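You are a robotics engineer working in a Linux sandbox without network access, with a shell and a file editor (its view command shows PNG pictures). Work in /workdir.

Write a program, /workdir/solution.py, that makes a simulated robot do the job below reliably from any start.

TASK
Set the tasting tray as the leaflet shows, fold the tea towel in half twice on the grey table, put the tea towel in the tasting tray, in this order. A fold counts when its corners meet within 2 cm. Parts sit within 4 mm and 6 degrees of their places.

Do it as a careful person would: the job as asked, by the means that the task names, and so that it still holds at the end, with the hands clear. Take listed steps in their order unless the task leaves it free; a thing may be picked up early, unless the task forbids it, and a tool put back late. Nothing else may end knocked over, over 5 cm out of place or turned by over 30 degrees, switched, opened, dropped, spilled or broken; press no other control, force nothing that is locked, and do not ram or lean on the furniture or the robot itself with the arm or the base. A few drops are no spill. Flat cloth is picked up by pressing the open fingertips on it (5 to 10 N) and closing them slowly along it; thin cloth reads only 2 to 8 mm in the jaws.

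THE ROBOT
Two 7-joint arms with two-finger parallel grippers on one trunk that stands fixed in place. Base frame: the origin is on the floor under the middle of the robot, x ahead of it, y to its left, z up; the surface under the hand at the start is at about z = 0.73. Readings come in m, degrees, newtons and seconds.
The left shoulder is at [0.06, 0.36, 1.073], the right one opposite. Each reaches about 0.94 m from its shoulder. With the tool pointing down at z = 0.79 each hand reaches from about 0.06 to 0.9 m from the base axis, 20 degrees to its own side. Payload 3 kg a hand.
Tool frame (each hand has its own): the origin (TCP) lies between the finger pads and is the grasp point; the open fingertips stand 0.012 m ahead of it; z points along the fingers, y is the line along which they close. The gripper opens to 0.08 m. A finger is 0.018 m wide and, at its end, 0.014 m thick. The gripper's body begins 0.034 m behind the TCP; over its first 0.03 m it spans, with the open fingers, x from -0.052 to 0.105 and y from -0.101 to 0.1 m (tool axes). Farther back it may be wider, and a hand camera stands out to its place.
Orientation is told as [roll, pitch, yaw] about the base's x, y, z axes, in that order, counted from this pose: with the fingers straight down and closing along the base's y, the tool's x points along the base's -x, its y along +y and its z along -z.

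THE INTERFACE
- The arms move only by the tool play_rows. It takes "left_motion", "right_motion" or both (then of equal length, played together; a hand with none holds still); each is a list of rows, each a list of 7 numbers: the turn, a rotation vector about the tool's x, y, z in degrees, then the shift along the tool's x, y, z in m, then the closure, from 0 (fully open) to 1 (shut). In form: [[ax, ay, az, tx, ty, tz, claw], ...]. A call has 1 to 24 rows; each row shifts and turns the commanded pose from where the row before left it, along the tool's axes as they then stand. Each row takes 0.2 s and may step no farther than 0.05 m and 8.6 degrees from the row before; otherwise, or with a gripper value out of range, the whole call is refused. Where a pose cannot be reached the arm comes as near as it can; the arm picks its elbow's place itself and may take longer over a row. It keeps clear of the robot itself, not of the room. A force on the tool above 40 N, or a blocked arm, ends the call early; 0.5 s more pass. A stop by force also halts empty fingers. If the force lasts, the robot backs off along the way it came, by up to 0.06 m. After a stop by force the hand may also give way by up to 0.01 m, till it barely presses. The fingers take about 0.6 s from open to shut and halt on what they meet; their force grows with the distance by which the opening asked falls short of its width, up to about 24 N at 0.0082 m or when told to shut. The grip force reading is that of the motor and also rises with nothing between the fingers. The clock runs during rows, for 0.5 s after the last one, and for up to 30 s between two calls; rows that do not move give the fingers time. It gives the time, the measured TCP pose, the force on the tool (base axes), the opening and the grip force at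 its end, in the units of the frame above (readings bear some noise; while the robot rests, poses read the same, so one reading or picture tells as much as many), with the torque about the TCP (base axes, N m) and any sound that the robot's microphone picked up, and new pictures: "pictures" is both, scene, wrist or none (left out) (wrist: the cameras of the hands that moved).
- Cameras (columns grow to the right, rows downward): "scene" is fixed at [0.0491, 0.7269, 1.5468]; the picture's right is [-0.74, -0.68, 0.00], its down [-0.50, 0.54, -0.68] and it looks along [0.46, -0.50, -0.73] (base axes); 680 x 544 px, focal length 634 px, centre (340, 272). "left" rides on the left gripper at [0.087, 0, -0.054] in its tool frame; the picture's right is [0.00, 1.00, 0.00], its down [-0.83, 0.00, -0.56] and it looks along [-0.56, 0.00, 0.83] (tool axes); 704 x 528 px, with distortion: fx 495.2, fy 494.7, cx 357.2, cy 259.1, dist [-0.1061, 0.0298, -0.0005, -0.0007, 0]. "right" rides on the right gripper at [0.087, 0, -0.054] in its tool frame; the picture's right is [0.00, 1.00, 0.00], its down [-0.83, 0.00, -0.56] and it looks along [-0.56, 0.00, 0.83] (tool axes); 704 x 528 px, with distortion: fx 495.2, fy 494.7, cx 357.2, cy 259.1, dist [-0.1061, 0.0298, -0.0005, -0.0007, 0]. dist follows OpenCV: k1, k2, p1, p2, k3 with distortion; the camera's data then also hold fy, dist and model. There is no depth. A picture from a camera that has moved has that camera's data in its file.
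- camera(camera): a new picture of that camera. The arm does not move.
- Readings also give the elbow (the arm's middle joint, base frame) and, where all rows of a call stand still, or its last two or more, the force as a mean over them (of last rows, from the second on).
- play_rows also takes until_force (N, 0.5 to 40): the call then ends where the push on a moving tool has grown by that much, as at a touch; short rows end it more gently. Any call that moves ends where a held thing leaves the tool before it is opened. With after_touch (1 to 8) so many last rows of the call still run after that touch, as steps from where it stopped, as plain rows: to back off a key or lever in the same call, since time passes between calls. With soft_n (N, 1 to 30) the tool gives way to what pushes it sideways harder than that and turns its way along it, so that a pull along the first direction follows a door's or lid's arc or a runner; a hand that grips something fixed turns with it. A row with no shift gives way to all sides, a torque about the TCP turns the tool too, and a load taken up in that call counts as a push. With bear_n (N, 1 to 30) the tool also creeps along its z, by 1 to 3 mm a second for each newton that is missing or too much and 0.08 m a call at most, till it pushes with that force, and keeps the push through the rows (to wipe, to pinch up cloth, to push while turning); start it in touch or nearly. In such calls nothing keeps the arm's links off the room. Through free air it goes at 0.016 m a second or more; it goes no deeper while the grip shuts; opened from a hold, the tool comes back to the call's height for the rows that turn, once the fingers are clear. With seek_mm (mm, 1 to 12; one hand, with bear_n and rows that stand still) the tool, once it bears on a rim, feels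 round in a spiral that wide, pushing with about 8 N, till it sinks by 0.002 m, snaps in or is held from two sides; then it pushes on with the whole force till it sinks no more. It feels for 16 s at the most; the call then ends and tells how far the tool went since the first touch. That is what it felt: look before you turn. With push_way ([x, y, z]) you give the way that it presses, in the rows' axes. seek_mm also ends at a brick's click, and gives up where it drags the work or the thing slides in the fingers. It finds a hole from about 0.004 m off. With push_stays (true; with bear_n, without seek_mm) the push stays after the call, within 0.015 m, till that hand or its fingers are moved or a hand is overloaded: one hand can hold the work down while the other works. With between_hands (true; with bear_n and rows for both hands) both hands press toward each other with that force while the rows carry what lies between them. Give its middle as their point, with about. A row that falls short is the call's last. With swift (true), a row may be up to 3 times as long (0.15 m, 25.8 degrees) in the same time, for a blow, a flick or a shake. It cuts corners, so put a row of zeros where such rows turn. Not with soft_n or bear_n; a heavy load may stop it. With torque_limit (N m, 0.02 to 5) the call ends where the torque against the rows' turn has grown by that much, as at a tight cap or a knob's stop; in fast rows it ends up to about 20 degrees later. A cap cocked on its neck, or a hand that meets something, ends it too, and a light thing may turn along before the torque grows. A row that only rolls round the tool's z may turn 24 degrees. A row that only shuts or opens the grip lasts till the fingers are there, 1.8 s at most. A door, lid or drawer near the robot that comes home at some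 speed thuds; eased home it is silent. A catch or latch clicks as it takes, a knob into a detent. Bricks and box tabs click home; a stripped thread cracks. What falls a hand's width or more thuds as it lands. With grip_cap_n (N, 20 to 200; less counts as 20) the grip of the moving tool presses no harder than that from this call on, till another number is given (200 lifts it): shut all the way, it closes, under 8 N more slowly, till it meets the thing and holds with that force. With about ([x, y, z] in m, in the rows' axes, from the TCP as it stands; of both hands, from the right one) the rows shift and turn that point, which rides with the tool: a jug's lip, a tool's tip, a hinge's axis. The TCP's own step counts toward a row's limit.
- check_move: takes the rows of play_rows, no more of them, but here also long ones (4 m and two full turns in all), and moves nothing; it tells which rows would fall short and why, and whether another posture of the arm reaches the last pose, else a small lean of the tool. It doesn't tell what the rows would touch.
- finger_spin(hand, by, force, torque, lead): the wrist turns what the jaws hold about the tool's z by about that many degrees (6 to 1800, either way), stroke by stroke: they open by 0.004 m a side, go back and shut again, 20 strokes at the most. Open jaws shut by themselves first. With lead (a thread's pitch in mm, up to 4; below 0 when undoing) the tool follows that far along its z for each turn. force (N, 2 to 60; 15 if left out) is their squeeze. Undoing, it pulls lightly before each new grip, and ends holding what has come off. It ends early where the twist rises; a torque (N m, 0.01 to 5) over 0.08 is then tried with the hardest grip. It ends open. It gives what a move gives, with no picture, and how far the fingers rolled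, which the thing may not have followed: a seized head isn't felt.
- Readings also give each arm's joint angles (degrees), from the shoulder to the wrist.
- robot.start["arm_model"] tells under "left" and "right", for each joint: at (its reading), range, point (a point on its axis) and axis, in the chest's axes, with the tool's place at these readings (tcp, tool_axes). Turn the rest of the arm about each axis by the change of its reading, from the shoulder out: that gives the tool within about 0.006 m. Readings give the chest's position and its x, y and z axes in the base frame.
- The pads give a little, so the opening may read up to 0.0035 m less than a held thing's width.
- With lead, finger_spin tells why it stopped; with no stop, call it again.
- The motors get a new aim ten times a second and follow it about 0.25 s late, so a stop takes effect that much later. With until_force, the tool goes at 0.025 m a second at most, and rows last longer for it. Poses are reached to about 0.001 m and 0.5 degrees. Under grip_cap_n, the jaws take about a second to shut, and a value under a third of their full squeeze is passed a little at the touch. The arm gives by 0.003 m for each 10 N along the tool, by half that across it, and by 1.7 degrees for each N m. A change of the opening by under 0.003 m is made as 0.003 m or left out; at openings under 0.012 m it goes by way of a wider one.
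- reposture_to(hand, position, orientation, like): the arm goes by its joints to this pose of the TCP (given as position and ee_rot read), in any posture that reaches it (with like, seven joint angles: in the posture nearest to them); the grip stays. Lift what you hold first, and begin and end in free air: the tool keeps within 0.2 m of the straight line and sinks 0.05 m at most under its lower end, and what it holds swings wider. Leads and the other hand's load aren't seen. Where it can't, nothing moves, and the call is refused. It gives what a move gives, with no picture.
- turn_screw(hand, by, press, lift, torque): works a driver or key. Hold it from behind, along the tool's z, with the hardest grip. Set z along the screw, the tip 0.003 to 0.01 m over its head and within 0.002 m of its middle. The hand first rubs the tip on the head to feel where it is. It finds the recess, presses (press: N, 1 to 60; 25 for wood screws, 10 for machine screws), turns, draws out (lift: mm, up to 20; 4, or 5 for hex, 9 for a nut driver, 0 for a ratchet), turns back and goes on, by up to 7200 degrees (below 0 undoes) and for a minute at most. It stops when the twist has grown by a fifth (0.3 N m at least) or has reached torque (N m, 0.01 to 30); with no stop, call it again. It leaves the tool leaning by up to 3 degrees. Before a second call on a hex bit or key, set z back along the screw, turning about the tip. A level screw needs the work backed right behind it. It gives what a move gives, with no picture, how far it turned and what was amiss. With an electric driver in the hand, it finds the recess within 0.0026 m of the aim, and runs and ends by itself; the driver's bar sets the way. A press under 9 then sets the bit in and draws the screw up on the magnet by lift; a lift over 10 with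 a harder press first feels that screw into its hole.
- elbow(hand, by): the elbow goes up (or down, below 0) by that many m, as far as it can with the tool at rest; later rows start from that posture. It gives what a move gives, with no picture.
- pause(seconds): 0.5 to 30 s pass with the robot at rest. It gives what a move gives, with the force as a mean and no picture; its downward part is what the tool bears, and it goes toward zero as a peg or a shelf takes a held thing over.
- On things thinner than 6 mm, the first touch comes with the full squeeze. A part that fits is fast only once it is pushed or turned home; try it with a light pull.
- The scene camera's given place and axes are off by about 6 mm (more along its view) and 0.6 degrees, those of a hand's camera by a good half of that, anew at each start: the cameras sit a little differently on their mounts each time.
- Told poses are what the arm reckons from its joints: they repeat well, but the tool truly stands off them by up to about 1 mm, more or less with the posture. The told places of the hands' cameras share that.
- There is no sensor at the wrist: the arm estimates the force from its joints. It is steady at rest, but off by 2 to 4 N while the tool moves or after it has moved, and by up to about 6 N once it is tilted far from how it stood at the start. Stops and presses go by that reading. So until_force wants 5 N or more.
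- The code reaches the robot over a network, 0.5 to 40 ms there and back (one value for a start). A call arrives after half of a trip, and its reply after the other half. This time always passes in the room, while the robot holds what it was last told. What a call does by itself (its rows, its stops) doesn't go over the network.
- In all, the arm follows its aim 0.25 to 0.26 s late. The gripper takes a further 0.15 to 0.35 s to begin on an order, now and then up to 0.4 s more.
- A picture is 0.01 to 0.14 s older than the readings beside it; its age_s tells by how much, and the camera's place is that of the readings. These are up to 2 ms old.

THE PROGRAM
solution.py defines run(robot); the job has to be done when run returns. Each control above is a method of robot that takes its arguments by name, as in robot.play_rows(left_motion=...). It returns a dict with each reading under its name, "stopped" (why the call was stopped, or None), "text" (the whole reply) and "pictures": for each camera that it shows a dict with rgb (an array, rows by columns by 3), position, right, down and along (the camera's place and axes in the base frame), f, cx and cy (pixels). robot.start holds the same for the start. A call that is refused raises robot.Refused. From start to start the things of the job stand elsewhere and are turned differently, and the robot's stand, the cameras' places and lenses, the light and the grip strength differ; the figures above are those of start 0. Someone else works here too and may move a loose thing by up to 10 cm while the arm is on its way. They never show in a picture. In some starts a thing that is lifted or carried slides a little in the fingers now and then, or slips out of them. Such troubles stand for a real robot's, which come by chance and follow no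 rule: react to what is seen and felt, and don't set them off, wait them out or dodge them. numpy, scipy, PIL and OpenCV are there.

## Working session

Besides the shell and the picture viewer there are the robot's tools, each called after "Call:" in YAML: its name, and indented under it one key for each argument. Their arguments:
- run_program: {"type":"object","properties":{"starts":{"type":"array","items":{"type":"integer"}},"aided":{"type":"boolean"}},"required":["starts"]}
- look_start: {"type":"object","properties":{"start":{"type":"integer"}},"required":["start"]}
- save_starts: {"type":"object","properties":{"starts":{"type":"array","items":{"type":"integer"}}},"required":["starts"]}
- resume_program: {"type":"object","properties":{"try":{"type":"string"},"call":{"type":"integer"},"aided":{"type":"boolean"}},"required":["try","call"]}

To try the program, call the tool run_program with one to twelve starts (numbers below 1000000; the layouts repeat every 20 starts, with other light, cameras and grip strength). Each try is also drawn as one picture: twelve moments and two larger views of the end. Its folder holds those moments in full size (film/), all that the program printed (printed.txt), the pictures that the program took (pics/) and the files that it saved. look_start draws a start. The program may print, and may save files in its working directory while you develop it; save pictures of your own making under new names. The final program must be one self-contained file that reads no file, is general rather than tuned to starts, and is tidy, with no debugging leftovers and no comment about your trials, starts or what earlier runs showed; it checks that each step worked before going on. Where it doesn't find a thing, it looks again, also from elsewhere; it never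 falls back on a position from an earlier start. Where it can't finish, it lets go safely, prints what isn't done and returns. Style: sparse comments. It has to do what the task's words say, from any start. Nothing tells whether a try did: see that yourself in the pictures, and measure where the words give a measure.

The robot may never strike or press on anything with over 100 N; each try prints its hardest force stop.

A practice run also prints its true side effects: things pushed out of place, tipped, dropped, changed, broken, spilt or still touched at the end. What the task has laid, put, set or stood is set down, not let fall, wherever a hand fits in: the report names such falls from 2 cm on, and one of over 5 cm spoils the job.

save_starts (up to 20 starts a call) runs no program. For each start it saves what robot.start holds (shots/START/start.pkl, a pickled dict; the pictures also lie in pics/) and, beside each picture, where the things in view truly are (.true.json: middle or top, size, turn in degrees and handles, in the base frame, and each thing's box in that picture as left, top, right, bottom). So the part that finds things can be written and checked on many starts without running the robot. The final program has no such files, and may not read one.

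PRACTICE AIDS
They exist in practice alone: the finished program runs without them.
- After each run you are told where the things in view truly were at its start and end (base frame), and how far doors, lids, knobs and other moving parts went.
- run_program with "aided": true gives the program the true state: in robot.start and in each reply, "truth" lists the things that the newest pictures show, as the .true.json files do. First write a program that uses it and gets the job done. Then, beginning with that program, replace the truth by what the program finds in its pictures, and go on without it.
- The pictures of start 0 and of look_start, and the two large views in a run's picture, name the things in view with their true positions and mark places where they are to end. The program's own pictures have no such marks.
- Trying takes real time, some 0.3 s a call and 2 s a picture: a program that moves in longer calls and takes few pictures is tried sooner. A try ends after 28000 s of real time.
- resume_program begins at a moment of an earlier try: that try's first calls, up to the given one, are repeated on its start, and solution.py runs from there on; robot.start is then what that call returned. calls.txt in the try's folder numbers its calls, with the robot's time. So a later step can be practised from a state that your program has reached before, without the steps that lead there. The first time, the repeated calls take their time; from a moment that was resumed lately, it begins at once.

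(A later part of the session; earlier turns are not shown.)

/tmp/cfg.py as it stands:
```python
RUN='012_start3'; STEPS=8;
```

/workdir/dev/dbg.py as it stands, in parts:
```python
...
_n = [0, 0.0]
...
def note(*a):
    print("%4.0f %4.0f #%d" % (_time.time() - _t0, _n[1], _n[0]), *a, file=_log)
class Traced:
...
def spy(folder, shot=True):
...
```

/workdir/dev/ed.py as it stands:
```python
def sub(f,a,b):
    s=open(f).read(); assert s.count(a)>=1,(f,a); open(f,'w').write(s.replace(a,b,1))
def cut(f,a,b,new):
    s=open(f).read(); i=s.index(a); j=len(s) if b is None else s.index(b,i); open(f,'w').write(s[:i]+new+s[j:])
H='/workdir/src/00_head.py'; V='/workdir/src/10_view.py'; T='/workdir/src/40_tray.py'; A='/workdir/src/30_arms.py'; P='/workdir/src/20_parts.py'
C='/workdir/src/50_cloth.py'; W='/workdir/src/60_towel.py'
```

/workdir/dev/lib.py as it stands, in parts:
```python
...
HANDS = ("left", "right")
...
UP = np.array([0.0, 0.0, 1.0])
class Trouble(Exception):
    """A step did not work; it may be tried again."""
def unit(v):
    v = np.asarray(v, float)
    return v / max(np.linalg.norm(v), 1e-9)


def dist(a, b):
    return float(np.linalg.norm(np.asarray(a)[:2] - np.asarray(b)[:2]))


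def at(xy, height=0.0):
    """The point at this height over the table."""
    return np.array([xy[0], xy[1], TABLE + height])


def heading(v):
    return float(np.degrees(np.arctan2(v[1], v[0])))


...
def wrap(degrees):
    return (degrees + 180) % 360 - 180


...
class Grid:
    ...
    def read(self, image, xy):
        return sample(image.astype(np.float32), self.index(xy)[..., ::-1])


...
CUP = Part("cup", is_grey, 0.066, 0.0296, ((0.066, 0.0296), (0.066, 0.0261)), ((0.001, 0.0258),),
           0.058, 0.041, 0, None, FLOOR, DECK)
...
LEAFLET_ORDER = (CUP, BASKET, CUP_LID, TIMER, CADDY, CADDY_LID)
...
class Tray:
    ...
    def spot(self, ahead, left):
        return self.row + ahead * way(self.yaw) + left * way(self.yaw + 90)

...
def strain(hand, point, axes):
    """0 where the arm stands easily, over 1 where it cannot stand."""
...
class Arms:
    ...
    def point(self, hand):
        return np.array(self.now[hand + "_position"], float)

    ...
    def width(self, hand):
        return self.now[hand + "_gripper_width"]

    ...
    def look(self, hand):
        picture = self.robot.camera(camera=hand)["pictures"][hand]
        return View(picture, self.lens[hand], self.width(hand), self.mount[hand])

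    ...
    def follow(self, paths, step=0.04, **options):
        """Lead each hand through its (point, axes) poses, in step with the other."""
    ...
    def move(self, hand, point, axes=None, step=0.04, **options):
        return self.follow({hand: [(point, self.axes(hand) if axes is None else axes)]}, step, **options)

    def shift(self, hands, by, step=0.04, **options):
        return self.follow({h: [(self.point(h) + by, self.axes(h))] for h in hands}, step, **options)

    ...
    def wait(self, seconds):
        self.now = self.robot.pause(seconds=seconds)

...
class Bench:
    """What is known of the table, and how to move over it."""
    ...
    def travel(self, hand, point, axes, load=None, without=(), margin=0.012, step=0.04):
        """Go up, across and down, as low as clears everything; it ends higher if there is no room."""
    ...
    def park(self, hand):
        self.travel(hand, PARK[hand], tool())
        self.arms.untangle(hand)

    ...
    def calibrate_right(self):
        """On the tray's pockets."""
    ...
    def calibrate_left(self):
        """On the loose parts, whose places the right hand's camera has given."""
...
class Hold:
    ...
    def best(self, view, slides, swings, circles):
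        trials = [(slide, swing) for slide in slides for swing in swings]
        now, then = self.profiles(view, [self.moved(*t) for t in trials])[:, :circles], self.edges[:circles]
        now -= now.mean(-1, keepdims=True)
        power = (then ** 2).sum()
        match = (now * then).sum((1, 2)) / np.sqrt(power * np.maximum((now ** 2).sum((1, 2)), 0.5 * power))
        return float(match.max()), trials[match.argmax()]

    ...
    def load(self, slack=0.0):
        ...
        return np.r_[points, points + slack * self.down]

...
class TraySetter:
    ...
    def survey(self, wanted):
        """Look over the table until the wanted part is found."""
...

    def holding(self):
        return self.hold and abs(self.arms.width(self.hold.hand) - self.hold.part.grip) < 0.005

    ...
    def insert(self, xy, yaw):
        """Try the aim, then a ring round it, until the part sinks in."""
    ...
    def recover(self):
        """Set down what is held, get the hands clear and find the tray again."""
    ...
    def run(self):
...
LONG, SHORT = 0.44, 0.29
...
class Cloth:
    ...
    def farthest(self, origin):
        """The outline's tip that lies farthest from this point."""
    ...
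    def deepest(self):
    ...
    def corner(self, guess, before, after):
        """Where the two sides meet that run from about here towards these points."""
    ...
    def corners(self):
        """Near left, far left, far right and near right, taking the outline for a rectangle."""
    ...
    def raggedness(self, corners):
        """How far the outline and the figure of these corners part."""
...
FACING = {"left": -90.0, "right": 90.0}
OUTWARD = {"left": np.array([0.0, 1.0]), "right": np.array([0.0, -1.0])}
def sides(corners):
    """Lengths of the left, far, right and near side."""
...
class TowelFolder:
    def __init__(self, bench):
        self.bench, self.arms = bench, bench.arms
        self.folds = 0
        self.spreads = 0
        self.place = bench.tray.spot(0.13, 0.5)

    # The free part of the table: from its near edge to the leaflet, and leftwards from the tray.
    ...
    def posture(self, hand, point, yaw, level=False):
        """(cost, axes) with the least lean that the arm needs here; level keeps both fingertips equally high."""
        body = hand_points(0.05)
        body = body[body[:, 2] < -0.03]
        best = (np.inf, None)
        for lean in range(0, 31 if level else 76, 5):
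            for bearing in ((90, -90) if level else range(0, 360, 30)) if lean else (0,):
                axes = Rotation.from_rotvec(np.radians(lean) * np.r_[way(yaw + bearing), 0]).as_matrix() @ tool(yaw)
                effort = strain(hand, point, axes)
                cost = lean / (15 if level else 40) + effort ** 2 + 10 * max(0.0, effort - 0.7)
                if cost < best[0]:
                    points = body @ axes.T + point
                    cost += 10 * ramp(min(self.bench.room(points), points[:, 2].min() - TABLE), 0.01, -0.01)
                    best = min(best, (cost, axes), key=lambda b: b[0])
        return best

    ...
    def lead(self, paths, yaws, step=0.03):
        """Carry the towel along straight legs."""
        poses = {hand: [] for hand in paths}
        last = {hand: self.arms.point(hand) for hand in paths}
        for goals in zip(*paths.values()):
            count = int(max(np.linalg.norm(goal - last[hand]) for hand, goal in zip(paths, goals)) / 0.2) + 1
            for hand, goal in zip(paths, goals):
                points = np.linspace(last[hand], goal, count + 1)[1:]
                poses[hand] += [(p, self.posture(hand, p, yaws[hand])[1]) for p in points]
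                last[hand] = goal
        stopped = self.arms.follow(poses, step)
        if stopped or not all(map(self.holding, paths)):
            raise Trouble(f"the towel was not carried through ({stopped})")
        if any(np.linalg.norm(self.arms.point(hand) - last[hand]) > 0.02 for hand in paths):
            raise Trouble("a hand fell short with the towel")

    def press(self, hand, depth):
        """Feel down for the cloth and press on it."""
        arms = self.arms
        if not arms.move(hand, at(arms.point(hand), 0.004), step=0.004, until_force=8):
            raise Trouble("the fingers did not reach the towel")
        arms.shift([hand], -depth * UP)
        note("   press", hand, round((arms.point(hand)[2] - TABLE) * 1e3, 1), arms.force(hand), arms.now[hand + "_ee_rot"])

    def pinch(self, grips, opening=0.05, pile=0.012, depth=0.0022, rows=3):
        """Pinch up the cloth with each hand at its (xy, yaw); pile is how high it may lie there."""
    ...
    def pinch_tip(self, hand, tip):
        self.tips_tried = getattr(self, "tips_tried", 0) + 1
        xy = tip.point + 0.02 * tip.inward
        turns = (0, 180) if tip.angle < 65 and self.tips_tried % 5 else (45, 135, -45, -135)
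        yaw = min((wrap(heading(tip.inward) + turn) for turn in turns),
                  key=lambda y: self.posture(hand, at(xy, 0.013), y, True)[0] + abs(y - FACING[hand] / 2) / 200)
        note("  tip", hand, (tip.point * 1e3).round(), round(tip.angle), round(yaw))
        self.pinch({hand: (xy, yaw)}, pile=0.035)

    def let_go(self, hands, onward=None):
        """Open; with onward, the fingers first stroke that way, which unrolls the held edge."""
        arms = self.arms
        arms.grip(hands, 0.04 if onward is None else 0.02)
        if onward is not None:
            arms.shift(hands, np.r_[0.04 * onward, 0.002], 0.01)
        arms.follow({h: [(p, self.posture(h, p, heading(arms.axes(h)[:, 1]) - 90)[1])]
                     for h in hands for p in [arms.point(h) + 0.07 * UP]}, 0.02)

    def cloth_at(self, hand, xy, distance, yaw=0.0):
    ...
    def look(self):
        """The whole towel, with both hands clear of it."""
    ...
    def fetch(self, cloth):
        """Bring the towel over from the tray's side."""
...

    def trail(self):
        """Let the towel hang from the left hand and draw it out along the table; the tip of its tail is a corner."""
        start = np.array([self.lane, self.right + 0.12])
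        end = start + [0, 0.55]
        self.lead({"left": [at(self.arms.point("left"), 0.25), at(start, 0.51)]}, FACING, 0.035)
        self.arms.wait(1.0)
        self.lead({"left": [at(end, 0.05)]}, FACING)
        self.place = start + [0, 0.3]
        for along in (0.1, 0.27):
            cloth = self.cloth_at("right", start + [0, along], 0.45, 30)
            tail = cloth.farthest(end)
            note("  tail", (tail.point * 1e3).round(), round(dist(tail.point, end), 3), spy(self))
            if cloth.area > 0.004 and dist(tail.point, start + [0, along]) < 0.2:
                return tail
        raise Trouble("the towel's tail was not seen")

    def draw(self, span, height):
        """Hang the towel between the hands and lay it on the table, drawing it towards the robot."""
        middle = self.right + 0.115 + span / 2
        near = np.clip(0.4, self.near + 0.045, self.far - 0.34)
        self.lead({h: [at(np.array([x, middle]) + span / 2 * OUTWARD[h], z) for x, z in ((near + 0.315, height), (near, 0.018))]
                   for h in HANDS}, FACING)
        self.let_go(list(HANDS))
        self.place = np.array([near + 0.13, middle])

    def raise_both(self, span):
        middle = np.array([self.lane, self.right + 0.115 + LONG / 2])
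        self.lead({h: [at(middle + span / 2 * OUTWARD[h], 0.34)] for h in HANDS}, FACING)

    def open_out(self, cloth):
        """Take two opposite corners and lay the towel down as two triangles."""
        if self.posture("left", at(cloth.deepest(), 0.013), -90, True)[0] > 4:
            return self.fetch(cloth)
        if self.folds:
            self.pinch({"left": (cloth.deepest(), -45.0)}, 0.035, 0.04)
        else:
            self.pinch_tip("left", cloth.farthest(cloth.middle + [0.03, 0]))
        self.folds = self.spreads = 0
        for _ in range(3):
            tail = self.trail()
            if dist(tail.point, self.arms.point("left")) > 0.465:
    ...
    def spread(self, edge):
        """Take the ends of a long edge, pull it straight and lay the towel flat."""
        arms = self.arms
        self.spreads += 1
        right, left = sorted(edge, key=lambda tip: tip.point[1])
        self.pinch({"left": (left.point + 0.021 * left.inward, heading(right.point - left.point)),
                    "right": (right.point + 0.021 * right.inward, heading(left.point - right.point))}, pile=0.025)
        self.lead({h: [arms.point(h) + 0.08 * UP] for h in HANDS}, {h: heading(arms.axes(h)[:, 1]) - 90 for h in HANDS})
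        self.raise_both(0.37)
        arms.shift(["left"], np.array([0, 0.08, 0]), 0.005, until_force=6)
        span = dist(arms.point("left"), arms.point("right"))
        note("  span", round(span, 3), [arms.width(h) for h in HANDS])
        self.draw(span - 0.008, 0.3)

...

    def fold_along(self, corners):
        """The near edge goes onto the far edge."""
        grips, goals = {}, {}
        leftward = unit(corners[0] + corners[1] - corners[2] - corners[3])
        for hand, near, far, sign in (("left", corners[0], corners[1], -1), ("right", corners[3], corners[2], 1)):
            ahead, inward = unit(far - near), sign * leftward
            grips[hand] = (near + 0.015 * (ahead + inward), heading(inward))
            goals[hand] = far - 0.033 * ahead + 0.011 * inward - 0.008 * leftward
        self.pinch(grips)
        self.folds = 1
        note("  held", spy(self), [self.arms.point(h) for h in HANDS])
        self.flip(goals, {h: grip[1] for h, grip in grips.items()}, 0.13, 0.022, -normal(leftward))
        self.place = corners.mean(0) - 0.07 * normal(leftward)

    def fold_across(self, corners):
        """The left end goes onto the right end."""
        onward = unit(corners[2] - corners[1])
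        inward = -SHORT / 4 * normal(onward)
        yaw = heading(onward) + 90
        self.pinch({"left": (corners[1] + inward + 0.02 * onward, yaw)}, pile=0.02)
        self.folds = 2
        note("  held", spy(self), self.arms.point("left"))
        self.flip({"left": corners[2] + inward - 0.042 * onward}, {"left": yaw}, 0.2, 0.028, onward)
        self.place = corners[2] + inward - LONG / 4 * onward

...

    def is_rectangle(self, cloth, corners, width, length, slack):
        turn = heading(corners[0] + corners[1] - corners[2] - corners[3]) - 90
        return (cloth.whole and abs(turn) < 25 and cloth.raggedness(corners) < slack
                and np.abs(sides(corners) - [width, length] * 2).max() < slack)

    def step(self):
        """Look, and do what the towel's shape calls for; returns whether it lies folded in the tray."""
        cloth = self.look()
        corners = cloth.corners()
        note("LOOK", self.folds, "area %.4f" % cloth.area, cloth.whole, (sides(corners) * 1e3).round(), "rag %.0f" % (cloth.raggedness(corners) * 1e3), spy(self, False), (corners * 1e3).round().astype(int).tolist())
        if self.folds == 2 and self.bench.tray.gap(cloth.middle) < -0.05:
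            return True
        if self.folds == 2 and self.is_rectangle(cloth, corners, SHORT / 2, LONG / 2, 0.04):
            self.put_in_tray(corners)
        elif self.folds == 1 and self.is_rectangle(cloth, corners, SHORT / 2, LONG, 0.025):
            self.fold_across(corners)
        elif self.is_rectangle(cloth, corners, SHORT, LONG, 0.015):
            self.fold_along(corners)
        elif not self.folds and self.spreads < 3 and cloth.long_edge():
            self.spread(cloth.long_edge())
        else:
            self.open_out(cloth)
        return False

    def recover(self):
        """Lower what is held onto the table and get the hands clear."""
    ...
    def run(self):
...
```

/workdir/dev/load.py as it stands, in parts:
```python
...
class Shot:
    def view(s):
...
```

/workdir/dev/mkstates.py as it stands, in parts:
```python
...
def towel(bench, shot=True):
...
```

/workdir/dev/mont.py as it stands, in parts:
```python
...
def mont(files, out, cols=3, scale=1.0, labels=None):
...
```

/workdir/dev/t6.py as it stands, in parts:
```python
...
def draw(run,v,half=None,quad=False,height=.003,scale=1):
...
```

Call:
resume_program:
  try: "039_start3"
  call: 303
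  aided: true

```text
start 3: the program ran to its end; ended at 536 s after 37 calls; force stops 0; side effects: none; picture: runs/040_start3/film.png
truly, at the start (base frame, m): tasting cup middle [0.478, -0.13, 0.763], turned -100.0 degrees; infuser basket middle [0.587, -0.091, 0.757], turned 41.0 degrees; cup lid middle [0.709, 0.056, 0.743], turned 77.0 degrees; sand timer middle [0.71, -0.126, 0.772], turned -134.0 degrees; leaf caddy middle [0.485, -0.044, 0.753], turned -141.0 degrees; caddy lid middle [0.51, 0.06, 0.742], turned -75.0 degrees; tea towel middle [0.586, 0.281, 0.752], its own corners [[0.465, 0.27, 0.732], [0.576, 0.24, 0.731], [0.716, 0.368, 0.732], [0.685, 0.277, 0.766]], 19% lying open; grey table top [0.68, 0.015, 0.73], turned -90.0 degrees; tasting tray top [0.643, -0.315, 0.736], turned -90.0 degrees; tasting tray middle [0.595, -0.315, 0.744], turned -90.0 degrees; tasting tray leaflet middle [0.868, 0.018, 0.863], turned -90.0 degrees
truly, at the end (base frame, m): tasting cup middle [0.458, -0.248, 0.769], turned -121.0 degrees; infuser basket middle [0.458, -0.247, 0.787], turned 41.0 degrees; cup lid middle [0.458, -0.246, 0.821], turned 96.0 degrees; sand timer middle [0.458, -0.323, 0.778], turned -55.0 degrees; leaf caddy middle [0.458, -0.388, 0.759], turned 169.0 degrees; caddy lid middle [0.458, -0.388, 0.787], turned -6.0 degrees; tea towel middle [0.534, 0.15, 0.732], its own corners [[0.383, 0.369, 0.737], [0.67, 0.37, 0.745], [0.689, -0.068, 0.736], [0.397, -0.074, 0.742]], 99% lying open; grey table top [0.68, 0.015, 0.73], turned -90.0 degrees; tasting tray top [0.643, -0.315, 0.736], turned -90.0 degrees; tasting tray middle [0.595, -0.315, 0.744], turned -90.0 degrees
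```

```bash
cd /workdir; r=$(ls runs | tail -n 1); grep -v "mount" runs/$r/log.txt | cut -c1-200; grep -c . runs/$r/trace.txt; python3 - <<'E'
import sys; sys.path.insert(0,'/workdir/dev')
from t6 import *
S,log=load('040_start3'); ks=list(S); print(ks)
mont([draw('040_start3',S[k].view(),quad=True,scale=1.4,half=(.17,.25))[1] for k in (ks[0],ks[1],ks[2],ks[-1])],'view/a.png',2,1,[0,1,2,3])
E
```

```text
 371  477 #4 T[[356,329,7],[621,321,19],[672,-99,6],[392,-110,16]] o0.96 S532/532
 377  483 #8    press left 15.7 [ 0.2 -0.9  0.1] [0.1, -0.1, -42.7]
 385  491 #12 T[[356,329,7],[636,337,15],[672,-99,6],[392,-110,16]] o0.97 S532/532
 390  497 #16    press left 14.1 [-1.2 -1.2  2.7] [0.1, 0.1, -42.6]
 397  504 #20 T[[384,368,9],[670,370,15],[689,-68,6],[408,-74,16]] o0.98 S532/532
 402  511 #24    press right 15.2 [-0.2 -0.8 -3.4] [0.3, -0.1, -42.8]
 409  520 #29 T[[384,368,9],[670,370,15],[689,-68,6],[397,-74,12]] o0.99 S532/532
 414  527 #33    press left 15.4 [0.1 0.1 0.6] [-0.2, 0.1, -133.5]
 421  536 #37 T[[383,369,7],[670,370,15],[689,-68,6],[397,-74,12]] o0.99 S533/533
37
[4, 12, 20, 29, 37]
```

View /workdir/view/a.png

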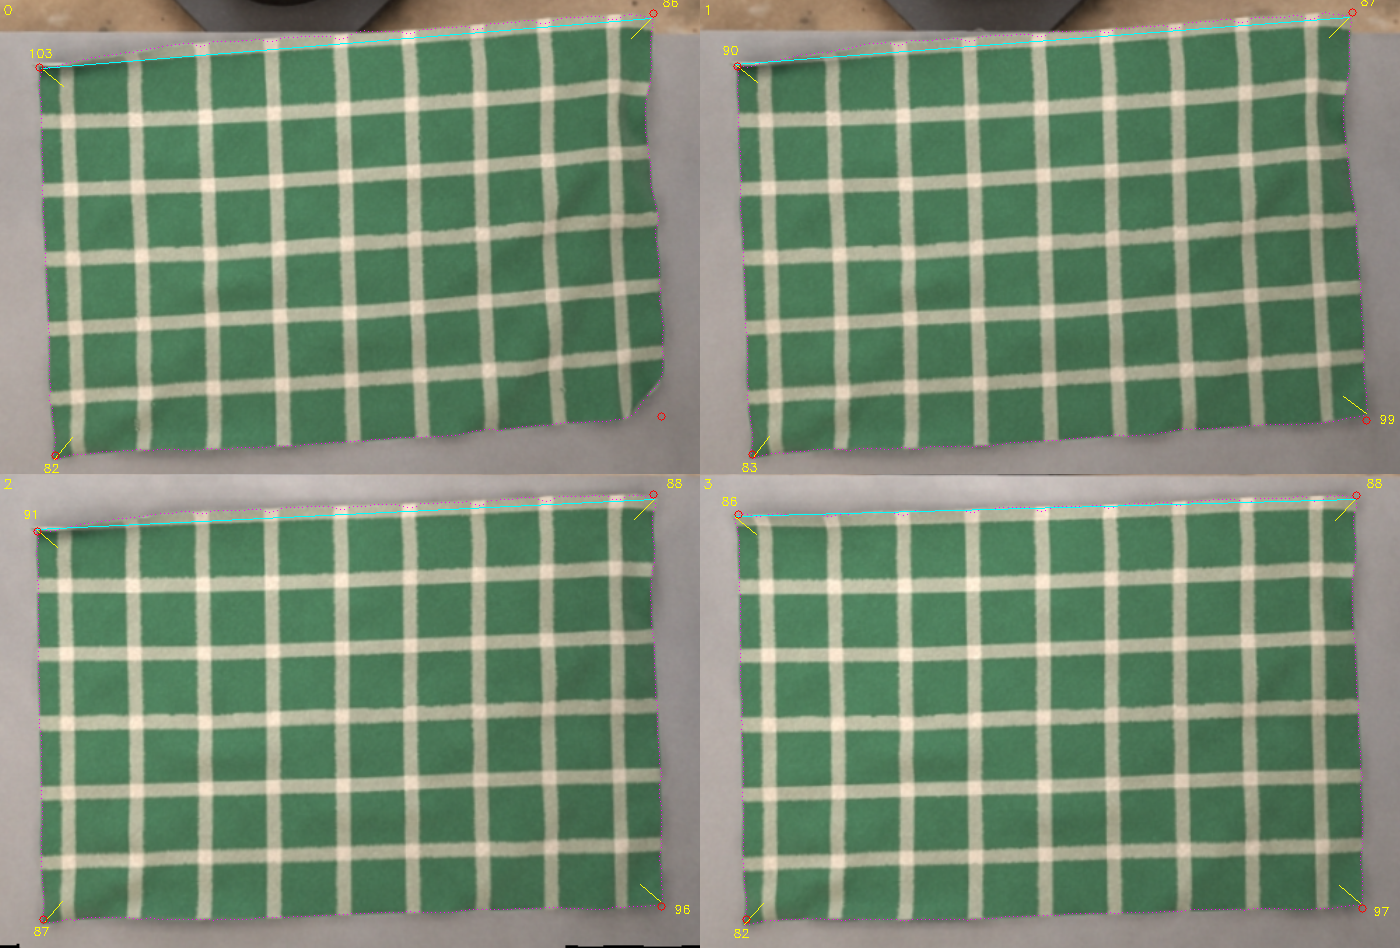

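```bash
cd /workdir
python3 - <<'E'
import sys,json,glob; sys.path.insert(0,'dev')
from lib import *
import types
seen=set()
for k in range(20):
    for f in sorted(glob.glob(f'shots/{k}/pics/*.true.json')):
        j=json.load(open(f)); ts=j if isinstance(j,list) else j.get('things',j)
        t=[t for t in ts if t['name']=='grey table']
        if t: break
    c=t[0].get('top') or t[0].get('centre'); near,yc=round(c[0]-.315,3),c[1]
    if (near,yc) in seen: continue
    seen.add((near,yc))
    b=Bench.__new__(Bench); b.tray=Tray(np.array([near+.093,yc-.33]),0); b.near_edge=(near,0); b.leaflet=(near+.41,0); b.loose={}; b.seated=list(LEAFLET_ORDER); b.arms=None
    F=TowelFolder(b); R=F.right
    def P(h,x,y,z,yaw,level=False):
        cost,ax=F.posture(h,at((x,y),z),yaw,level); return '%2.0f/%.1f'%(np.degrees(np.arccos(-ax[2,2])),strain(h,at((x,y),z),ax))
    print(k,near,yc,'| f1 near',P('left',near+.05,R+.115+.41,.013,-90,True),P('left',near+.10,R+.115+.41,.013,-90,True),P('right',near+.05,R+.115,.013,90,True),
      '| far',P('left',near+.335,R+.53,.022,-90),P('right',near+.335,R+.115,.022,90),'| draw',P('left',near+.385,R+.62,.3,-90),P('right',near+.385,R+.115,.3,90),P('left',near+.035,R+.62,.018,-90),
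      '| f2',P('left',near+.25,R+.52,.013,0,True),P('left',near+.25,R+.10,.028,0),'| trail',P('left',F.lane,R+.1,.6,-90),P('left',F.lane,R+.68,.04,-90),P('right',F.lane+.12,R+.28,.013,90,True),'| tray',P('right',near+.355,yc-.3,.013,90))
E
```

```text
0 0.415 0.065 | f1 near  0/0.0  0/0.0  0/0.0 | far 10/0.0 10/0.2 | draw  5/0.3 20/0.3  0/0.0 | f2  0/0.0  0/0.2 | trail 20/0.2  0/0.0 15/0.6 | tray  0/0.1
1 0.315 -0.085 | f1 near  0/0.2  0/0.0  0/0.0 | far 10/0.0 10/0.0 | draw  0/0.0  0/0.0 10/0.3 | f2  0/0.0  5/0.4 | trail 35/0.3  0/0.0  0/0.0 | tray  0/0.0
2 0.365 -0.085 | f1 near  0/0.0  0/0.0  0/0.0 | far 10/0.0 10/0.0 | draw  0/0.0  0/0.0  0/0.1 | f2  0/0.0 20/0.3 | trail 35/0.3  0/0.0  0/0.0 | tray  0/0.0
3 0.365 0.015 | f1 near  0/0.0  0/0.0  0/0.0 | far 10/0.0 10/0.0 | draw  0/0.0  5/0.2  0/0.1 | f2  0/0.0  0/0.1 | trail 20/0.3  0/0.0  0/0.1 | tray  0/0.0
4 0.315 0.015 | f1 near  0/0.5  0/0.0  0/0.0 | far 10/0.0 10/0.0 | draw  0/0.0  0/0.0 10/0.3 | f2  0/0.0  0/0.0 | trail 20/0.3  0/0.0  0/0.1 | tray  0/0.0
5 0.415 0.015 | f1 near  0/0.0  0/0.0  0/0.0 | far 10/0.0 10/0.0 | draw  5/0.2 15/0.3  0/0.0 | f2  0/0.0 10/0.2 | trail 25/0.4  0/0.0  0/0.6 | tray  0/0.0
6 0.415 -0.085 | f1 near  0/0.0  0/0.0  0/0.0 | far 10/0.0 10/0.0 | draw  5/0.2 10/0.2  0/0.0 | f2  0/0.0 30/0.5 | trail 45/0.2  0/0.0  0/0.0 | tray  0/0.0
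9 0.265 0.015 | f1 near 30/0.6  0/0.5  0/0.0 | far 10/0.0 10/0.0 | draw  0/0.0  0/0.0 20/0.5 | f2  0/0.0  0/0.0 | trail 20/0.2  0/0.0  0/0.0 | tray  0/0.0
10 0.365 -0.035 | f1 near  0/0.0  0/0.0  0/0.0 | far 10/0.0 10/0.0 | draw  0/0.0  0/0.2  0/0.2 | f2  0/0.0  5/0.4 | trail 30/0.1  0/0.0  0/0.0 | tray  0/0.0
11 0.215 0.015 | f1 near 30/1.1 30/0.6  0/0.2 | far 10/0.0 10/0.0 | draw  0/0.0  0/0.0 25/0.9 | f2  0/0.0  0/0.0 | trail 10/0.3  0/0.0  0/0.0 | tray  0/0.0
13 0.365 -0.135 | f1 near  0/0.0  0/0.0  0/0.0 | far 10/0.0 10/0.0 | draw  0/0.0  0/0.0  0/0.0 | f2  0/0.0 25/0.7 | trail 45/0.3  0/0.0  0/0.0 | tray  0/0.0
16 0.465 -0.035 | f1 near  0/0.0  0/0.0  0/0.0 | far 10/0.0 10/0.3 | draw 15/0.4 25/0.3  0/0.0 | f2  0/0.0 30/0.6 | trail 45/0.2  0/0.0  5/0.7 | tray  5/0.4
17 0.415 -0.135 | f1 near  0/0.0  0/0.0  0/0.0 | far 10/0.0 10/0.0 | draw  5/0.3  5/0.3  0/0.0 | f2  0/0.0 30/1.0 | trail 50/0.4  0/0.0  0/0.0 | tray  0/0.0
```

```bash
cd /workdir; python3 - <<'E'
import sys; sys.path.insert(0,'/workdir/dev')
from ed import *
sub(W,'''        self.place = bench.tray.spot(0.13, 0.5)
''','''        self.tips_tried = 0
        self.place = bench.tray.spot(0.13, 0.5)
        self.home = min((np.array([self.near + x + SHORT / 2, self.right + y + LONG / 2])
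                         for x in np.arange(0.03, 0.11, 0.015) for y in np.arange(0.1, 0.25, 0.035)), key=self.effort)
''')
sub(W,"for lean in range(0, 31 if level else 76, 5):","for lean in range(0, 41 if level else 76, 5):\n            if lean / 40 > best[0]:\n                break")
sub(W,"    def holding(self",'''    def effort(self, middle):
        """How hard the arms find it to fold the towel with its middle here."""
        spots = [("left", -0.13, 0.205, -90, True), ("right", -0.13, -0.205, 90, True), ("left", 0.15, 0.205, -90, False),
                 ("right", 0.15, -0.205, 90, False), ("left", 0.07, -0.22, 0, False), ("right", 0.105, -0.195, 0, True)]
        return 0.1 * middle[1] + sum(self.posture(hand, at(middle + [x, y], 0.013 if level else 0.022), yaw, level)[0] ** 2
                                     for hand, x, y, yaw, level in spots)

    def holding(self''')
cut(W,"        stopped = self.arms.follow(poses, step)","    def press(",'''        self.carry(poses, step)

    def carry(self, poses, step):
        stopped = self.arms.follow(poses, step)
        if stopped or not all(map(self.holding, poses)):
            raise Trouble(f"the towel was not carried through ({stopped})")
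        if any(np.linalg.norm(self.arms.point(hand) - path[-1][0]) > 0.02 for hand, path in poses.items()):
            raise Trouble("a hand fell short with the towel")

''')
sub(W,'self.tips_tried = getattr(self, "tips_tried", 0) + 1','self.tips_tried += 1')
cut(W,"    def trail(","    def fold_along(",'''    def trail(self):
        """Let the towel hang from the left hand and draw it out along the table; the tip of its tail is a corner."""
        start = np.array([self.lane, self.right + 0.1])
        end = start + [0, 0.58]
        self.lead({"left": [at(self.arms.point("left"), 0.3), at(start + [0, 0.15], 0.6), at(start, 0.6)]}, FACING, 0.035)
        self.arms.wait(1.5)
        self.lead({"left": [at(start + [0, 0.5], 0.17), at(end, 0.04)]}, FACING, 0.025)
        self.place = start + [0, 0.35]
        for along in (0.13, 0.3):
            cloth = self.cloth_at("right", start + [0, along], 0.48, 20)
            tail = cloth.farthest(end)
            note("  tail", (tail.point * 1e3).round(), round(dist(tail.point, end), 3), spy(self))
            if cloth.area > 0.004 and tail.point[1] < start[1] + along + 0.12:
                return tail
        raise Trouble("the towel's tail was not seen")

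    def draw(self, span):
        """Hang the towel between the hands, pull it straight and lay it down, drawing it towards the robot."""
        arms = self.arms
        self.lead({h: [arms.point(h) + 0.08 * UP] for h in HANDS}, {h: self.yaw(h) for h in HANDS})
        self.lead({h: [at(np.array([self.lane, self.home[1]]) + span / 2 * OUTWARD[h], 0.35)] for h in HANDS}, FACING)
        arms.shift(["left"], np.array([0, 0.56 - span, 0]), 0.005, until_force=6)
        span = dist(arms.point("left"), arms.point("right"))
        note("  span", round(span, 3), [arms.width(h) for h in HANDS])
        span -= 0.008 + 0.3 * max(0.0, span - LONG)
        middle = max(self.home[1], self.right + 0.115 + span / 2)
        legs = ((self.far - 0.025, 0.3), (max(self.far - 0.34, self.near + 0.06), 0.02))
        self.lead({h: [at(np.array([x, middle]) + span / 2 * OUTWARD[h], z) for x, z in legs] for h in HANDS}, FACING)
        self.let_go(list(HANDS), np.array([-1.0, 0.0]))
        self.place = np.array([self.near + 0.17, middle])

    def open_out(self, cloth):
        """Take two opposite corners and lay the towel down as two triangles."""
        if self.posture("left", at(cloth.deepest(), 0.013), -90, True)[0] > 4:
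            return self.fetch(cloth)
        if self.folds:
            self.pinch({"left": (cloth.deepest(), -45.0)}, 0.035, 0.04)
        else:
            self.pinch_tip("left", cloth.farthest(cloth.middle + [0.03, 0]))
        self.folds = self.spreads = 0
        for tries_left in (2, 1, 0):
            tail = self.trail()
            length = dist(tail.point, self.arms.point("left"))
            if length > (0.42 if tries_left else 0.33):
                self.pinch_tip("right", tail)
                return self.draw(length - 0.04)
            self.bench.park("right")
            self.let_go(["left"])
            if tries_left:
                self.pinch_tip("left", tail)

    def spread(self, edge):
        """Take the ends of a long edge and lay the towel flat."""
        self.spreads += 1
        right, left = sorted(edge, key=lambda tip: tip.point[1])
        self.pinch({"left": (left.point + 0.021 * left.inward, heading(right.point - left.point)),
                    "right": (right.point + 0.021 * right.inward, heading(left.point - right.point))}, pile=0.025)
        self.draw(min(dist(left.point, right.point), LONG) - 0.06)

    def stroke(self, start, end, depth):
        """Draw the shut fingers over the cloth. Just clear of it they smooth it; pressing, they slide it."""
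        arms = self.arms
        hand = "left" if start[1] > 0.05 else "right"
        yaw = min((wrap(heading(end - start) + turn) for turn in (90, -90)),
                  key=lambda y: sum(self.posture(hand, at(xy, 0.014), y)[0] for xy in (start, end)) + abs(y - FACING[hand] / 2) / 200)
        axes = max((self.posture(hand, at(xy, 0.014), yaw) for xy in (start, end)), key=lambda p: p[0])[1]
        if hand == "right":
            self.bench.park("left")
        arms.opening[hand] = 0.0
        self.bench.travel(hand, at(start, 0.055), axes, step=0.048)
        arms.move(hand, at(start, 0.028), axes, 0.02)
        self.press(hand, depth)
        arms.shift([hand], np.r_[end - start, 0], 0.006)
        arms.shift([hand], 0.06 * UP, 0.02)

    def flip(self, goals, yaws, top, low, onward):
        arms, poses = self.arms, {}
        for hand, goal in goals.items():
            apex = at((arms.point(hand)[:2] + goal) / 2, top)
            poses[hand] = [(apex, self.posture(hand, apex, yaws[hand])[1]),
                           (at(goal, low), self.posture(hand, at(goal + 0.04 * onward, low), yaws[hand])[1])]
        self.carry(poses, 0.02)
        note("  flipped", spy(self), [arms.look(h) and (arms.point(h) * 1e3).round().tolist() + arms.now[h + "_ee_rot"] for h in goals])
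        self.let_go(list(goals), onward)

''')
sub(W,"    def holding(self",'''    def yaw(self, hand):
        return heading(self.arms.axes(hand)[:, 1]) - 90

    def holding(self''')
s=open(W).read().replace("heading(arms.axes(h)[:, 1]) - 90","self.yaw(h)"); open(W,'w').write(s)
cut(W,"        elif self.is_rectangle(cloth, corners, SHORT, LONG","        elif not self.folds and",'''        elif self.is_rectangle(cloth, corners, SHORT, LONG, 0.016, 0.026) and self.strokes < 7:
            self.folds = 0
            self.begin_folding(cloth, corners)
''')
cut(W,"    def is_rectangle(","    def step(",'''    def begin_folding(self, cloth, corners):
        """The flat towel is folded once it lies in easy reach with its corners down."""
        middle = corners.mean(0)
        curls = [np.linalg.norm(cloth.outline - corner, axis=1).min() for corner in corners]
        k = int(np.argmax(curls))
        note("  flat", np.round(curls, 3), ((middle - self.home) * 1e3).round(), round(self.effort(middle), 2), round(self.effort(self.home), 2))
        if corners[:, 0].min() < self.near + 0.005 or self.effort(middle) > 1.3 * self.effort(self.home) + 1:
            grasp = middle + 0.11 * unit(self.home - middle)
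            self.stroke(grasp, grasp + self.home - middle, 0.0005)
            self.place = self.home
        elif curls[k] > 0.009:
            inward = unit(unit(corners[k - 1] - corners[k]) + unit(corners[k - 3] - corners[k]))
            self.stroke(corners[k] + 0.06 * inward, corners[k] - 0.015 * inward, -0.002)
        else:
            self.fold_along(corners)
        self.strokes += 1

    def is_rectangle(self, cloth, corners, width, length, slack, ragged):
        turn = heading(corners[0] + corners[1] - corners[2] - corners[3]) - 90
        return (cloth.whole and abs(turn) < 20 and cloth.raggedness(corners) < ragged
                and np.abs(sides(corners) - [width, length] * 2).max() < slack)

''')
sub(W,"LONG / 2, 0.04)","LONG / 2, 0.05, 0.04)"); sub(W,"LONG, 0.025)","LONG, 0.025, 0.025)")
sub(W,"        self.spreads = 0\n","        self.spreads = 0\n        self.strokes = 0\n")
sub(W,"        span = dist(arms.point(\"left\"), arms.point(\"right\"))\n","        span, self.strokes = dist(arms.point(\"left\"), arms.point(\"right\")), 0\n")
sub(W,"spy(self), [self.arms.point(h) for h in HANDS])","spy(self), [(self.arms.point(h) * 1e3).round().tolist() for h in HANDS])")
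sub(W,'spy(self), self.arms.point("left"))','spy(self), (self.arms.point("left") * 1e3).round().tolist())')
E
cat > dev/r2.py <<'E'
def run(robot):
    bench = Bench(Traced(robot))
    try:
        bench.park("left")
        bench.calibrate_right()
        setter = TraySetter(bench)
        setter.survey(CUP)
        bench.calibrate_left()
        setter.run()
        _pickle.dump((bench.tray.row, bench.tray.yaw, bench.near_edge, bench.leaflet, bench.arms.mount, _n[0]), open("state.pkl", "wb"))
        f = TowelFolder(bench); t0 = _n[1]; done = 0
        note("TRAYDONE", bench.near_edge, bench.leaflet, f.home - [f.near, f.right])
        while _n[1] - t0 < BUDGET and done < CYCLES:
            try:
                if f.step():
                    done += 1; note("CYCLE", done)
                    if done < CYCLES: f.fetch(f.look())
            except Trouble as t:
                note("TROUBLE", t); f.recover()
    except Trouble as t:
        note("GAVE UP", t)
E
echo "BUDGET=520; CYCLES=2" > /tmp/cfg.py; ./mk dev/dbg.py dev/r2.py /tmp/cfg.py; python3 - <<'E'
import sys,time; sys.path.insert(0,'/workdir/dev')
from lib import *
for near,yc in ((.215,.015),(.265,.015),(.315,.015),(.365,-.135),(.365,.015),(.415,.065),(.415,-.135),(.465,-.035)):
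    b=Bench.__new__(Bench); b.tray=Tray(np.array([near+.093,yc-.33]),0); b.near_edge=(near,0); b.leaflet=(near+.41,0); b.loose={}; b.seated=list(LEAFLET_ORDER); b.arms=None
    t=time.time(); F=TowelFolder(b); print(near,yc,(F.home-[near+SHORT/2,F.right+LONG/2]).round(3),round(F.effort(F.home),2),round(time.time()-t,1))
E
```

```text
0.215 0.015 [0.06 0.1 ] 9.91 2.8
0.265 0.015 [0.045 0.24 ] 1.56 2.5
0.315 0.015 [0.03 0.24] 0.09 2.6
0.365 -0.135 [0.03 0.24] 0.04 2.5
0.365 0.015 [0.03 0.1 ] 0.04 2.1
0.415 0.065 [0.03 0.1 ] 0.06 1.9
0.415 -0.135 [0.03 0.24] 0.15 2.5
0.465 -0.035 [0.03 0.17] 0.56 2.4
```

```bash
cd /workdir; ./rs 012_start3 9
```

```text
(no output)
```

Call:
resume_program:
  try: "039_start3"
  call: 303
  aided: true

```text
start 3: the program ran to its end; ended at 608 s after 75 calls; force stops 0; side effects: none; picture: runs/041_start3/film.png
truly, at the start (base frame, m): tasting cup middle [0.478, -0.13, 0.763], turned -100.0 degrees; infuser basket middle [0.587, -0.091, 0.757], turned 41.0 degrees; cup lid middle [0.709, 0.056, 0.743], turned 77.0 degrees; sand timer middle [0.71, -0.126, 0.772], turned -134.0 degrees; leaf caddy middle [0.485, -0.044, 0.753], turned -141.0 degrees; caddy lid middle [0.51, 0.06, 0.742], turned -75.0 degrees; tea towel middle [0.586, 0.281, 0.752], its own corners [[0.465, 0.27, 0.732], [0.576, 0.24, 0.731], [0.716, 0.368, 0.732], [0.685, 0.277, 0.766]], 19% lying open; grey table top [0.68, 0.015, 0.73], turned -90.0 degrees; tasting tray top [0.643, -0.315, 0.736], turned -90.0 degrees; tasting tray middle [0.595, -0.315, 0.744], turned -90.0 degrees; tasting tray leaflet middle [0.868, 0.018, 0.863], turned -90.0 degrees
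truly, at the end (base frame, m): tasting cup middle [0.458, -0.248, 0.769], turned -121.0 degrees; infuser basket middle [0.458, -0.247, 0.787], turned 41.0 degrees; cup lid middle [0.458, -0.246, 0.821], turned 96.0 degrees; sand timer middle [0.458, -0.323, 0.778], turned -55.0 degrees; leaf caddy middle [0.458, -0.388, 0.759], turned 169.0 degrees; caddy lid middle [0.458, -0.388, 0.787], turned -6.0 degrees; tea towel middle [0.644, -0.309, 0.744], its own corners [[0.758, -0.25, 0.743], [0.731, -0.291, 0.752], [0.732, -0.263, 0.737], [0.744, -0.241, 0.739]], 26% lying open; grey table top [0.68, 0.015, 0.73], turned -90.0 degrees; tasting tray top [0.643, -0.315, 0.736], turned -90.0 degrees; tasting tray middle [0.595, -0.315, 0.744], turned -90.0 degrees
```

```bash
cd /workdir; r=$(ls runs | tail -n 1); grep -v "mount\|press\|edge" runs/$r/log.txt | cut -c11-230
```

```text
#6 LOOK 0 area 0.1259 True [287. 438. 277. 441.] rag 19 T[[356,329,7],[621,321,19],[672,-99,6],[392,-110,16]] o0.96 S532/532 [[352, 331], [639, 340], [667, -97], [390, -108]]
#6   flat [0.004 0.019 0.    0.001] [-30.   4.] 0.02 0.04
#14 LOOK 0 area 0.1255 True [289. 435. 276. 430.] rag 17 T[[380,320,7],[646,317,19],[695,-103,7],[415,-109,16]] o0.96 S527/527 [[375, 322], [664, 333], [688, -101], [413, -107]]
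#14   flat [0.004 0.017 0.001 0.001] [-7. -0.] 0.03 0.04
#22 LOOK 0 area 0.1263 True [292. 439. 276. 430.] rag 8 T[[380,320,7],[662,334,15],[695,-103,7],[415,-109,16]] o0.97 S527/527 [[375, 322], [667, 338], [689, -101], [413, -107]]
#22   flat [0.004 0.003 0.001 0.002] [-6.  1.] 0.03 0.04
#32   pinched [0.0023, 0.0026]
#33   held T[[392,315,27],[650,329,15],[676,-108,7],[428,-107,34]] o0.93 S510/509 [[392.0, 308.0, 763.0], [428.0, -92.0, 761.0]]
#37   flipped T[[635,323,14],[656,329,5],[693,-110,7],[656,-113,25]] o0.47 S442/442 [[635.0, 316.0, 751.0, -0.2, 0.1, -85.9], [656.0, -98.0, 752.0, -8.5, 5.1, 93.6]]
#43 LOOK 1 area 0.0671 True [157. 439. 146. 453.] rag 9 T[[686,326,2],[657,327,7],[694,-110,3],[711,-107,1]] o0.53 S439/439 [[532, 327], [688, 330], [707, -108], [562, -125]]
#49   pinched [0.004]
#50   held T[[664,346,16],[634,329,22],[690,-93,4],[708,-90,1]] o0.50 S440/440 [616.0, 306.0, 762.0]
#54   flipped T[[685,-30,21],[654,-48,13],[691,-97,2],[710,-95,2]] o0.25 S74/73 [[633.0, -70.0, 758.0, 0.3, 0.1, 2.3]]
#59 LOOK 2 area 0.0354 True [154. 226. 160. 230.] rag 5 T[[703,-115,21],[660,-111,11],[691,-97,1],[711,-95,1]] o0.27 S54/53 [[545, 107], [699, 109], [710, -117], [550, -123]]
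#66   pinched [0.0119]
#75 LOOK 2 area 0.0345 True [201. 121. 240. 164.] rag 30 T[[758,-250,13],[731,-291,22],[732,-263,7],[744,-241,9]] o0.26 S53/52 [[547, -212], [746, -241], [766, -360], [526, -375]]
```

```bash
cd /workdir; for r in 029 030; do grep -v "mount\|touch" runs/${r}_start10/log.txt | cut -c11-150 | head -14; grep -n "c1.00\|c0.7\|c0.8" runs/${r}_start10/trace.txt | sed -n 3,6p | cut -c1-250; done; python3 dev/mont.py view/a.png 3 0.72 $(ls runs/041_start3/pics/*t.png | sort -t/ -k4 -n | tail -n 7 | head -n 6)
```

```text
#3   TOWEL [[0.373, 0.278, 0.736], [0.645, 0.274, 0.743], [0.671, -0.16, 0.737], [0.39, -0.157, 0.745]] 0.93 {'top_z': 0.746}
#15 pinch2 [0.0024, 0.0021] [0.0024, 0.0021]
#16   TOWEL [[0.373, 0.27, 0.733], [0.633, 0.268, 0.764], [0.655, -0.154, 0.772], [0.413, -0.167, 0.745]] 0.9 {'top_z': 0.772}
#16 in hand [1. 7. 0.] [ 0. -7. 10.]
#18   TOWEL [[0.364, 0.266, 0.732], [0.395, 0.265, 0.754], [0.436, -0.162, 0.763], [0.412, -0.166, 0.746]] 0.46 {'top_z': 0.763}
#18    gaps 1-0 [31, -1, 22] 2-3 [24, 4, 17] 0-3 [-48, 432, -14] 1-2 [-41, 427, -9]
#22   TOWEL [[0.365, 0.267, 0.733], [0.4, 0.263, 0.755], [0.426, -0.156, 0.772], [0.411, -0.165, 0.747]] 0.48 {'top_z': 0.772}
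#22    gaps 1-0 [35, -4, 22] 2-3 [15, 9, 25] 0-3 [-46, 432, -14] 1-2 [-26, 419, -17]
#31   TOWEL [[0.345, 0.27, 0.687], [0.338, 0.276, 0.699], [0.386, -0.149, 0.74], [0.403, -0.153, 0.739]] 0.49 {'top_z': 0.745}
#31    gaps 1-0 [-7, 6, 12] 2-3 [-17, 4, 1] 0-3 [-58, 423, -52] 1-2 [-48, 425, -41]
17:#17 358.2 play_rows L[17 [  -3.4 -237.1    9.8] c1.00] p[0.3946 0.2577 0.754 ] r[  0.    0.  -90.2] f[ 0.3  1.1 -1. ] w0.0024 g32 R[17 [  7.7 220.1   8.1] c1.00] p[ 0.4349 -0.155   0.7527] r[-0.2  0.  90.2] f[-2.   0.9  0.7] w0.0021 g30 {} 
21:#21 359.3 play_rows L[1 [0. 0. 0.] c0.82] p[0.3943 0.2573 0.7539] r[  0.    0.  -90.2] f[ 0.1  1.7 -1.3] w0.0143 g0 R[1 [0. 0. 0.] c0.82] p[ 0.4351 -0.1553  0.7526] r[-0.1  0.  90.1] f[-1.9  0.3  0.3] w0.0140 g0 {} 
23:#23 361.4 play_rows L[5 [ -0.1 -40.   -6. ] c0.82] p[0.3547 0.2572 0.76  ] r[  0.2  -0.1 -90. ] f[-0.3 -0.5 -3.1] w0.0136 g0 R[5 [-0.1 40.  -6.1] c0.82] p[ 0.3953 -0.1556  0.7594] r[-0.2  0.  90.1] f[-0.8 -0.1  0.8] w0.0140 g0 {} 
26:#26 363.0 play_rows L[4 [ -0.1   0.3 -80. ] c0.82] p[0.3551 0.2568 0.84  ] r[  0.1  -0.2 -90. ] f[ 2.2 -0.8 -1.1] w0.0136 g1 R[4 [  0.   -0.3 -80. ] c0.82] p[ 0.3954 -0.156   0.8382] r[-0.1  0.  90.1] f[-0.1 -1.5 -0.3] w0.0140 g0 {} 
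#3   TOWEL [[0.373, 0.278, 0.736], [0.645, 0.274, 0.743], [0.671, -0.16, 0.737], [0.39, -0.157, 0.745]] 0.93 {'top_z': 0.746}
#15 pinch2 [0.0024, 0.0028] [0.0024, 0.0028]
#16   TOWEL [[0.39, 0.278, 0.766], [0.643, 0.267, 0.743], [0.652, -0.169, 0.736], [0.405, -0.156, 0.762]] 0.9 {'top_z': 0.771}
#16 in hand [ 0. 15.  3.] [ -0. -14.   1.]
#18   TOWEL [[0.61, 0.271, 0.754], [0.643, 0.26, 0.743], [0.672, -0.171, 0.736], [0.617, -0.172, 0.754]] 0.51 {'top_z': 0.759}
#18    gaps 1-0 [33, -11, -11] 2-3 [55, 1, -18] 0-3 [-7, 443, 0] 1-2 [-29, 431, 7]
#27   TOWEL [[0.645, 0.261, 0.739], [0.644, 0.264, 0.74], [0.673, -0.172, 0.734], [0.661, -0.166, 0.735]] 0.51 {'top_z': 0.746}
#27    gaps 1-0 [-1, 3, 1] 2-3 [12, -6, -1] 0-3 [-16, 427, 4] 1-2 [-29, 436, 6]
#34 pinch2 [0.0056] [0.0032]
#35   TOWEL [[0.626, 0.242, 0.783], [0.626, 0.267, 0.749], [0.672, -0.158, 0.734], [0.66, -0.152, 0.735]] 0.48 {'top_z': 0.783}
#35    gaps 1-0 [0, 25, -34] 2-3 [12, -6, -1] 0-3 [-34, 394, 48] 1-2 [-46, 425, 15]
#35 in hand [26. -4. 21.] [ 26.  21. -13.]
#37   TOWEL [[0.637, 0.057, 0.951], [0.646, 0.074, 0.92], [0.672, -0.158, 0.734], [0.66, -0.152, 0.735]] 0.31 {'top_z': 0.951}
#37    gaps 1-0 [9, 17, -31] 2-3 [12, -6, -1] 0-3 [-23, 209, 216] 1-2 [-26, 232, 186]
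17:#17 355.0 play_rows L[16 [ -5.7 221.1  11.5] c1.00] p[0.6107 0.2564 0.752 ] r[  0.    0.1 -90.2] f[-2.2 -0.7 -1.1] w0.0024 g33 R[16 [  16.5 -212.8    8.8] c1.00] p[ 0.6173 -0.158   0.7524] r[-0.1 -0.2 90. ] f[-2.2 -0.7  0.4] w0.0028 g33 {} 
21:#21 356.3 play_rows L[1 [0. 0. 0.] c0.75] p[0.6104 0.2565 0.7518] r[  0.    0.1 -90.2] f[-2.2 -1.  -1.7] w0.0206 g0 R[1 [0. 0. 0.] c0.75] p[ 0.6178 -0.1589  0.7525] r[ 0.  -0.2 90. ] f[-2.3 -0.7 -0.2] w0.0199 g0 {} 
22:#22 357.9 play_rows L[5 [ 0.1 40.  -2. ] c0.75] p[0.6505 0.2569 0.7535] r[ -0.1   0.1 -90.2] f[-0.4  1.  -0.8] w0.0206 g0 R[5 [ -0. -40.  -2.] c0.75] p[ 0.6575 -0.1577  0.7543] r[ 0.  -0.2 90.1] f[-1.8 -0.5 -0.2] w0.0199 g0 {} 
23:#23 359.3 play_rows L[4 [  0.1  -0.1 -60. ] c0.75] p[0.6509 0.2566 0.8134] r[  0.    0.1 -90.2] f[-0.2  2.3 -1.6] w0.0206 g0 R[4 [ -0.2  -0.  -60. ] c0.75] p[ 0.6576 -0.1582  0.8143] r[ 0.  -0.2 90. ] f[-0.4 -1.   0. ] w0.0199 g0 {} 
```

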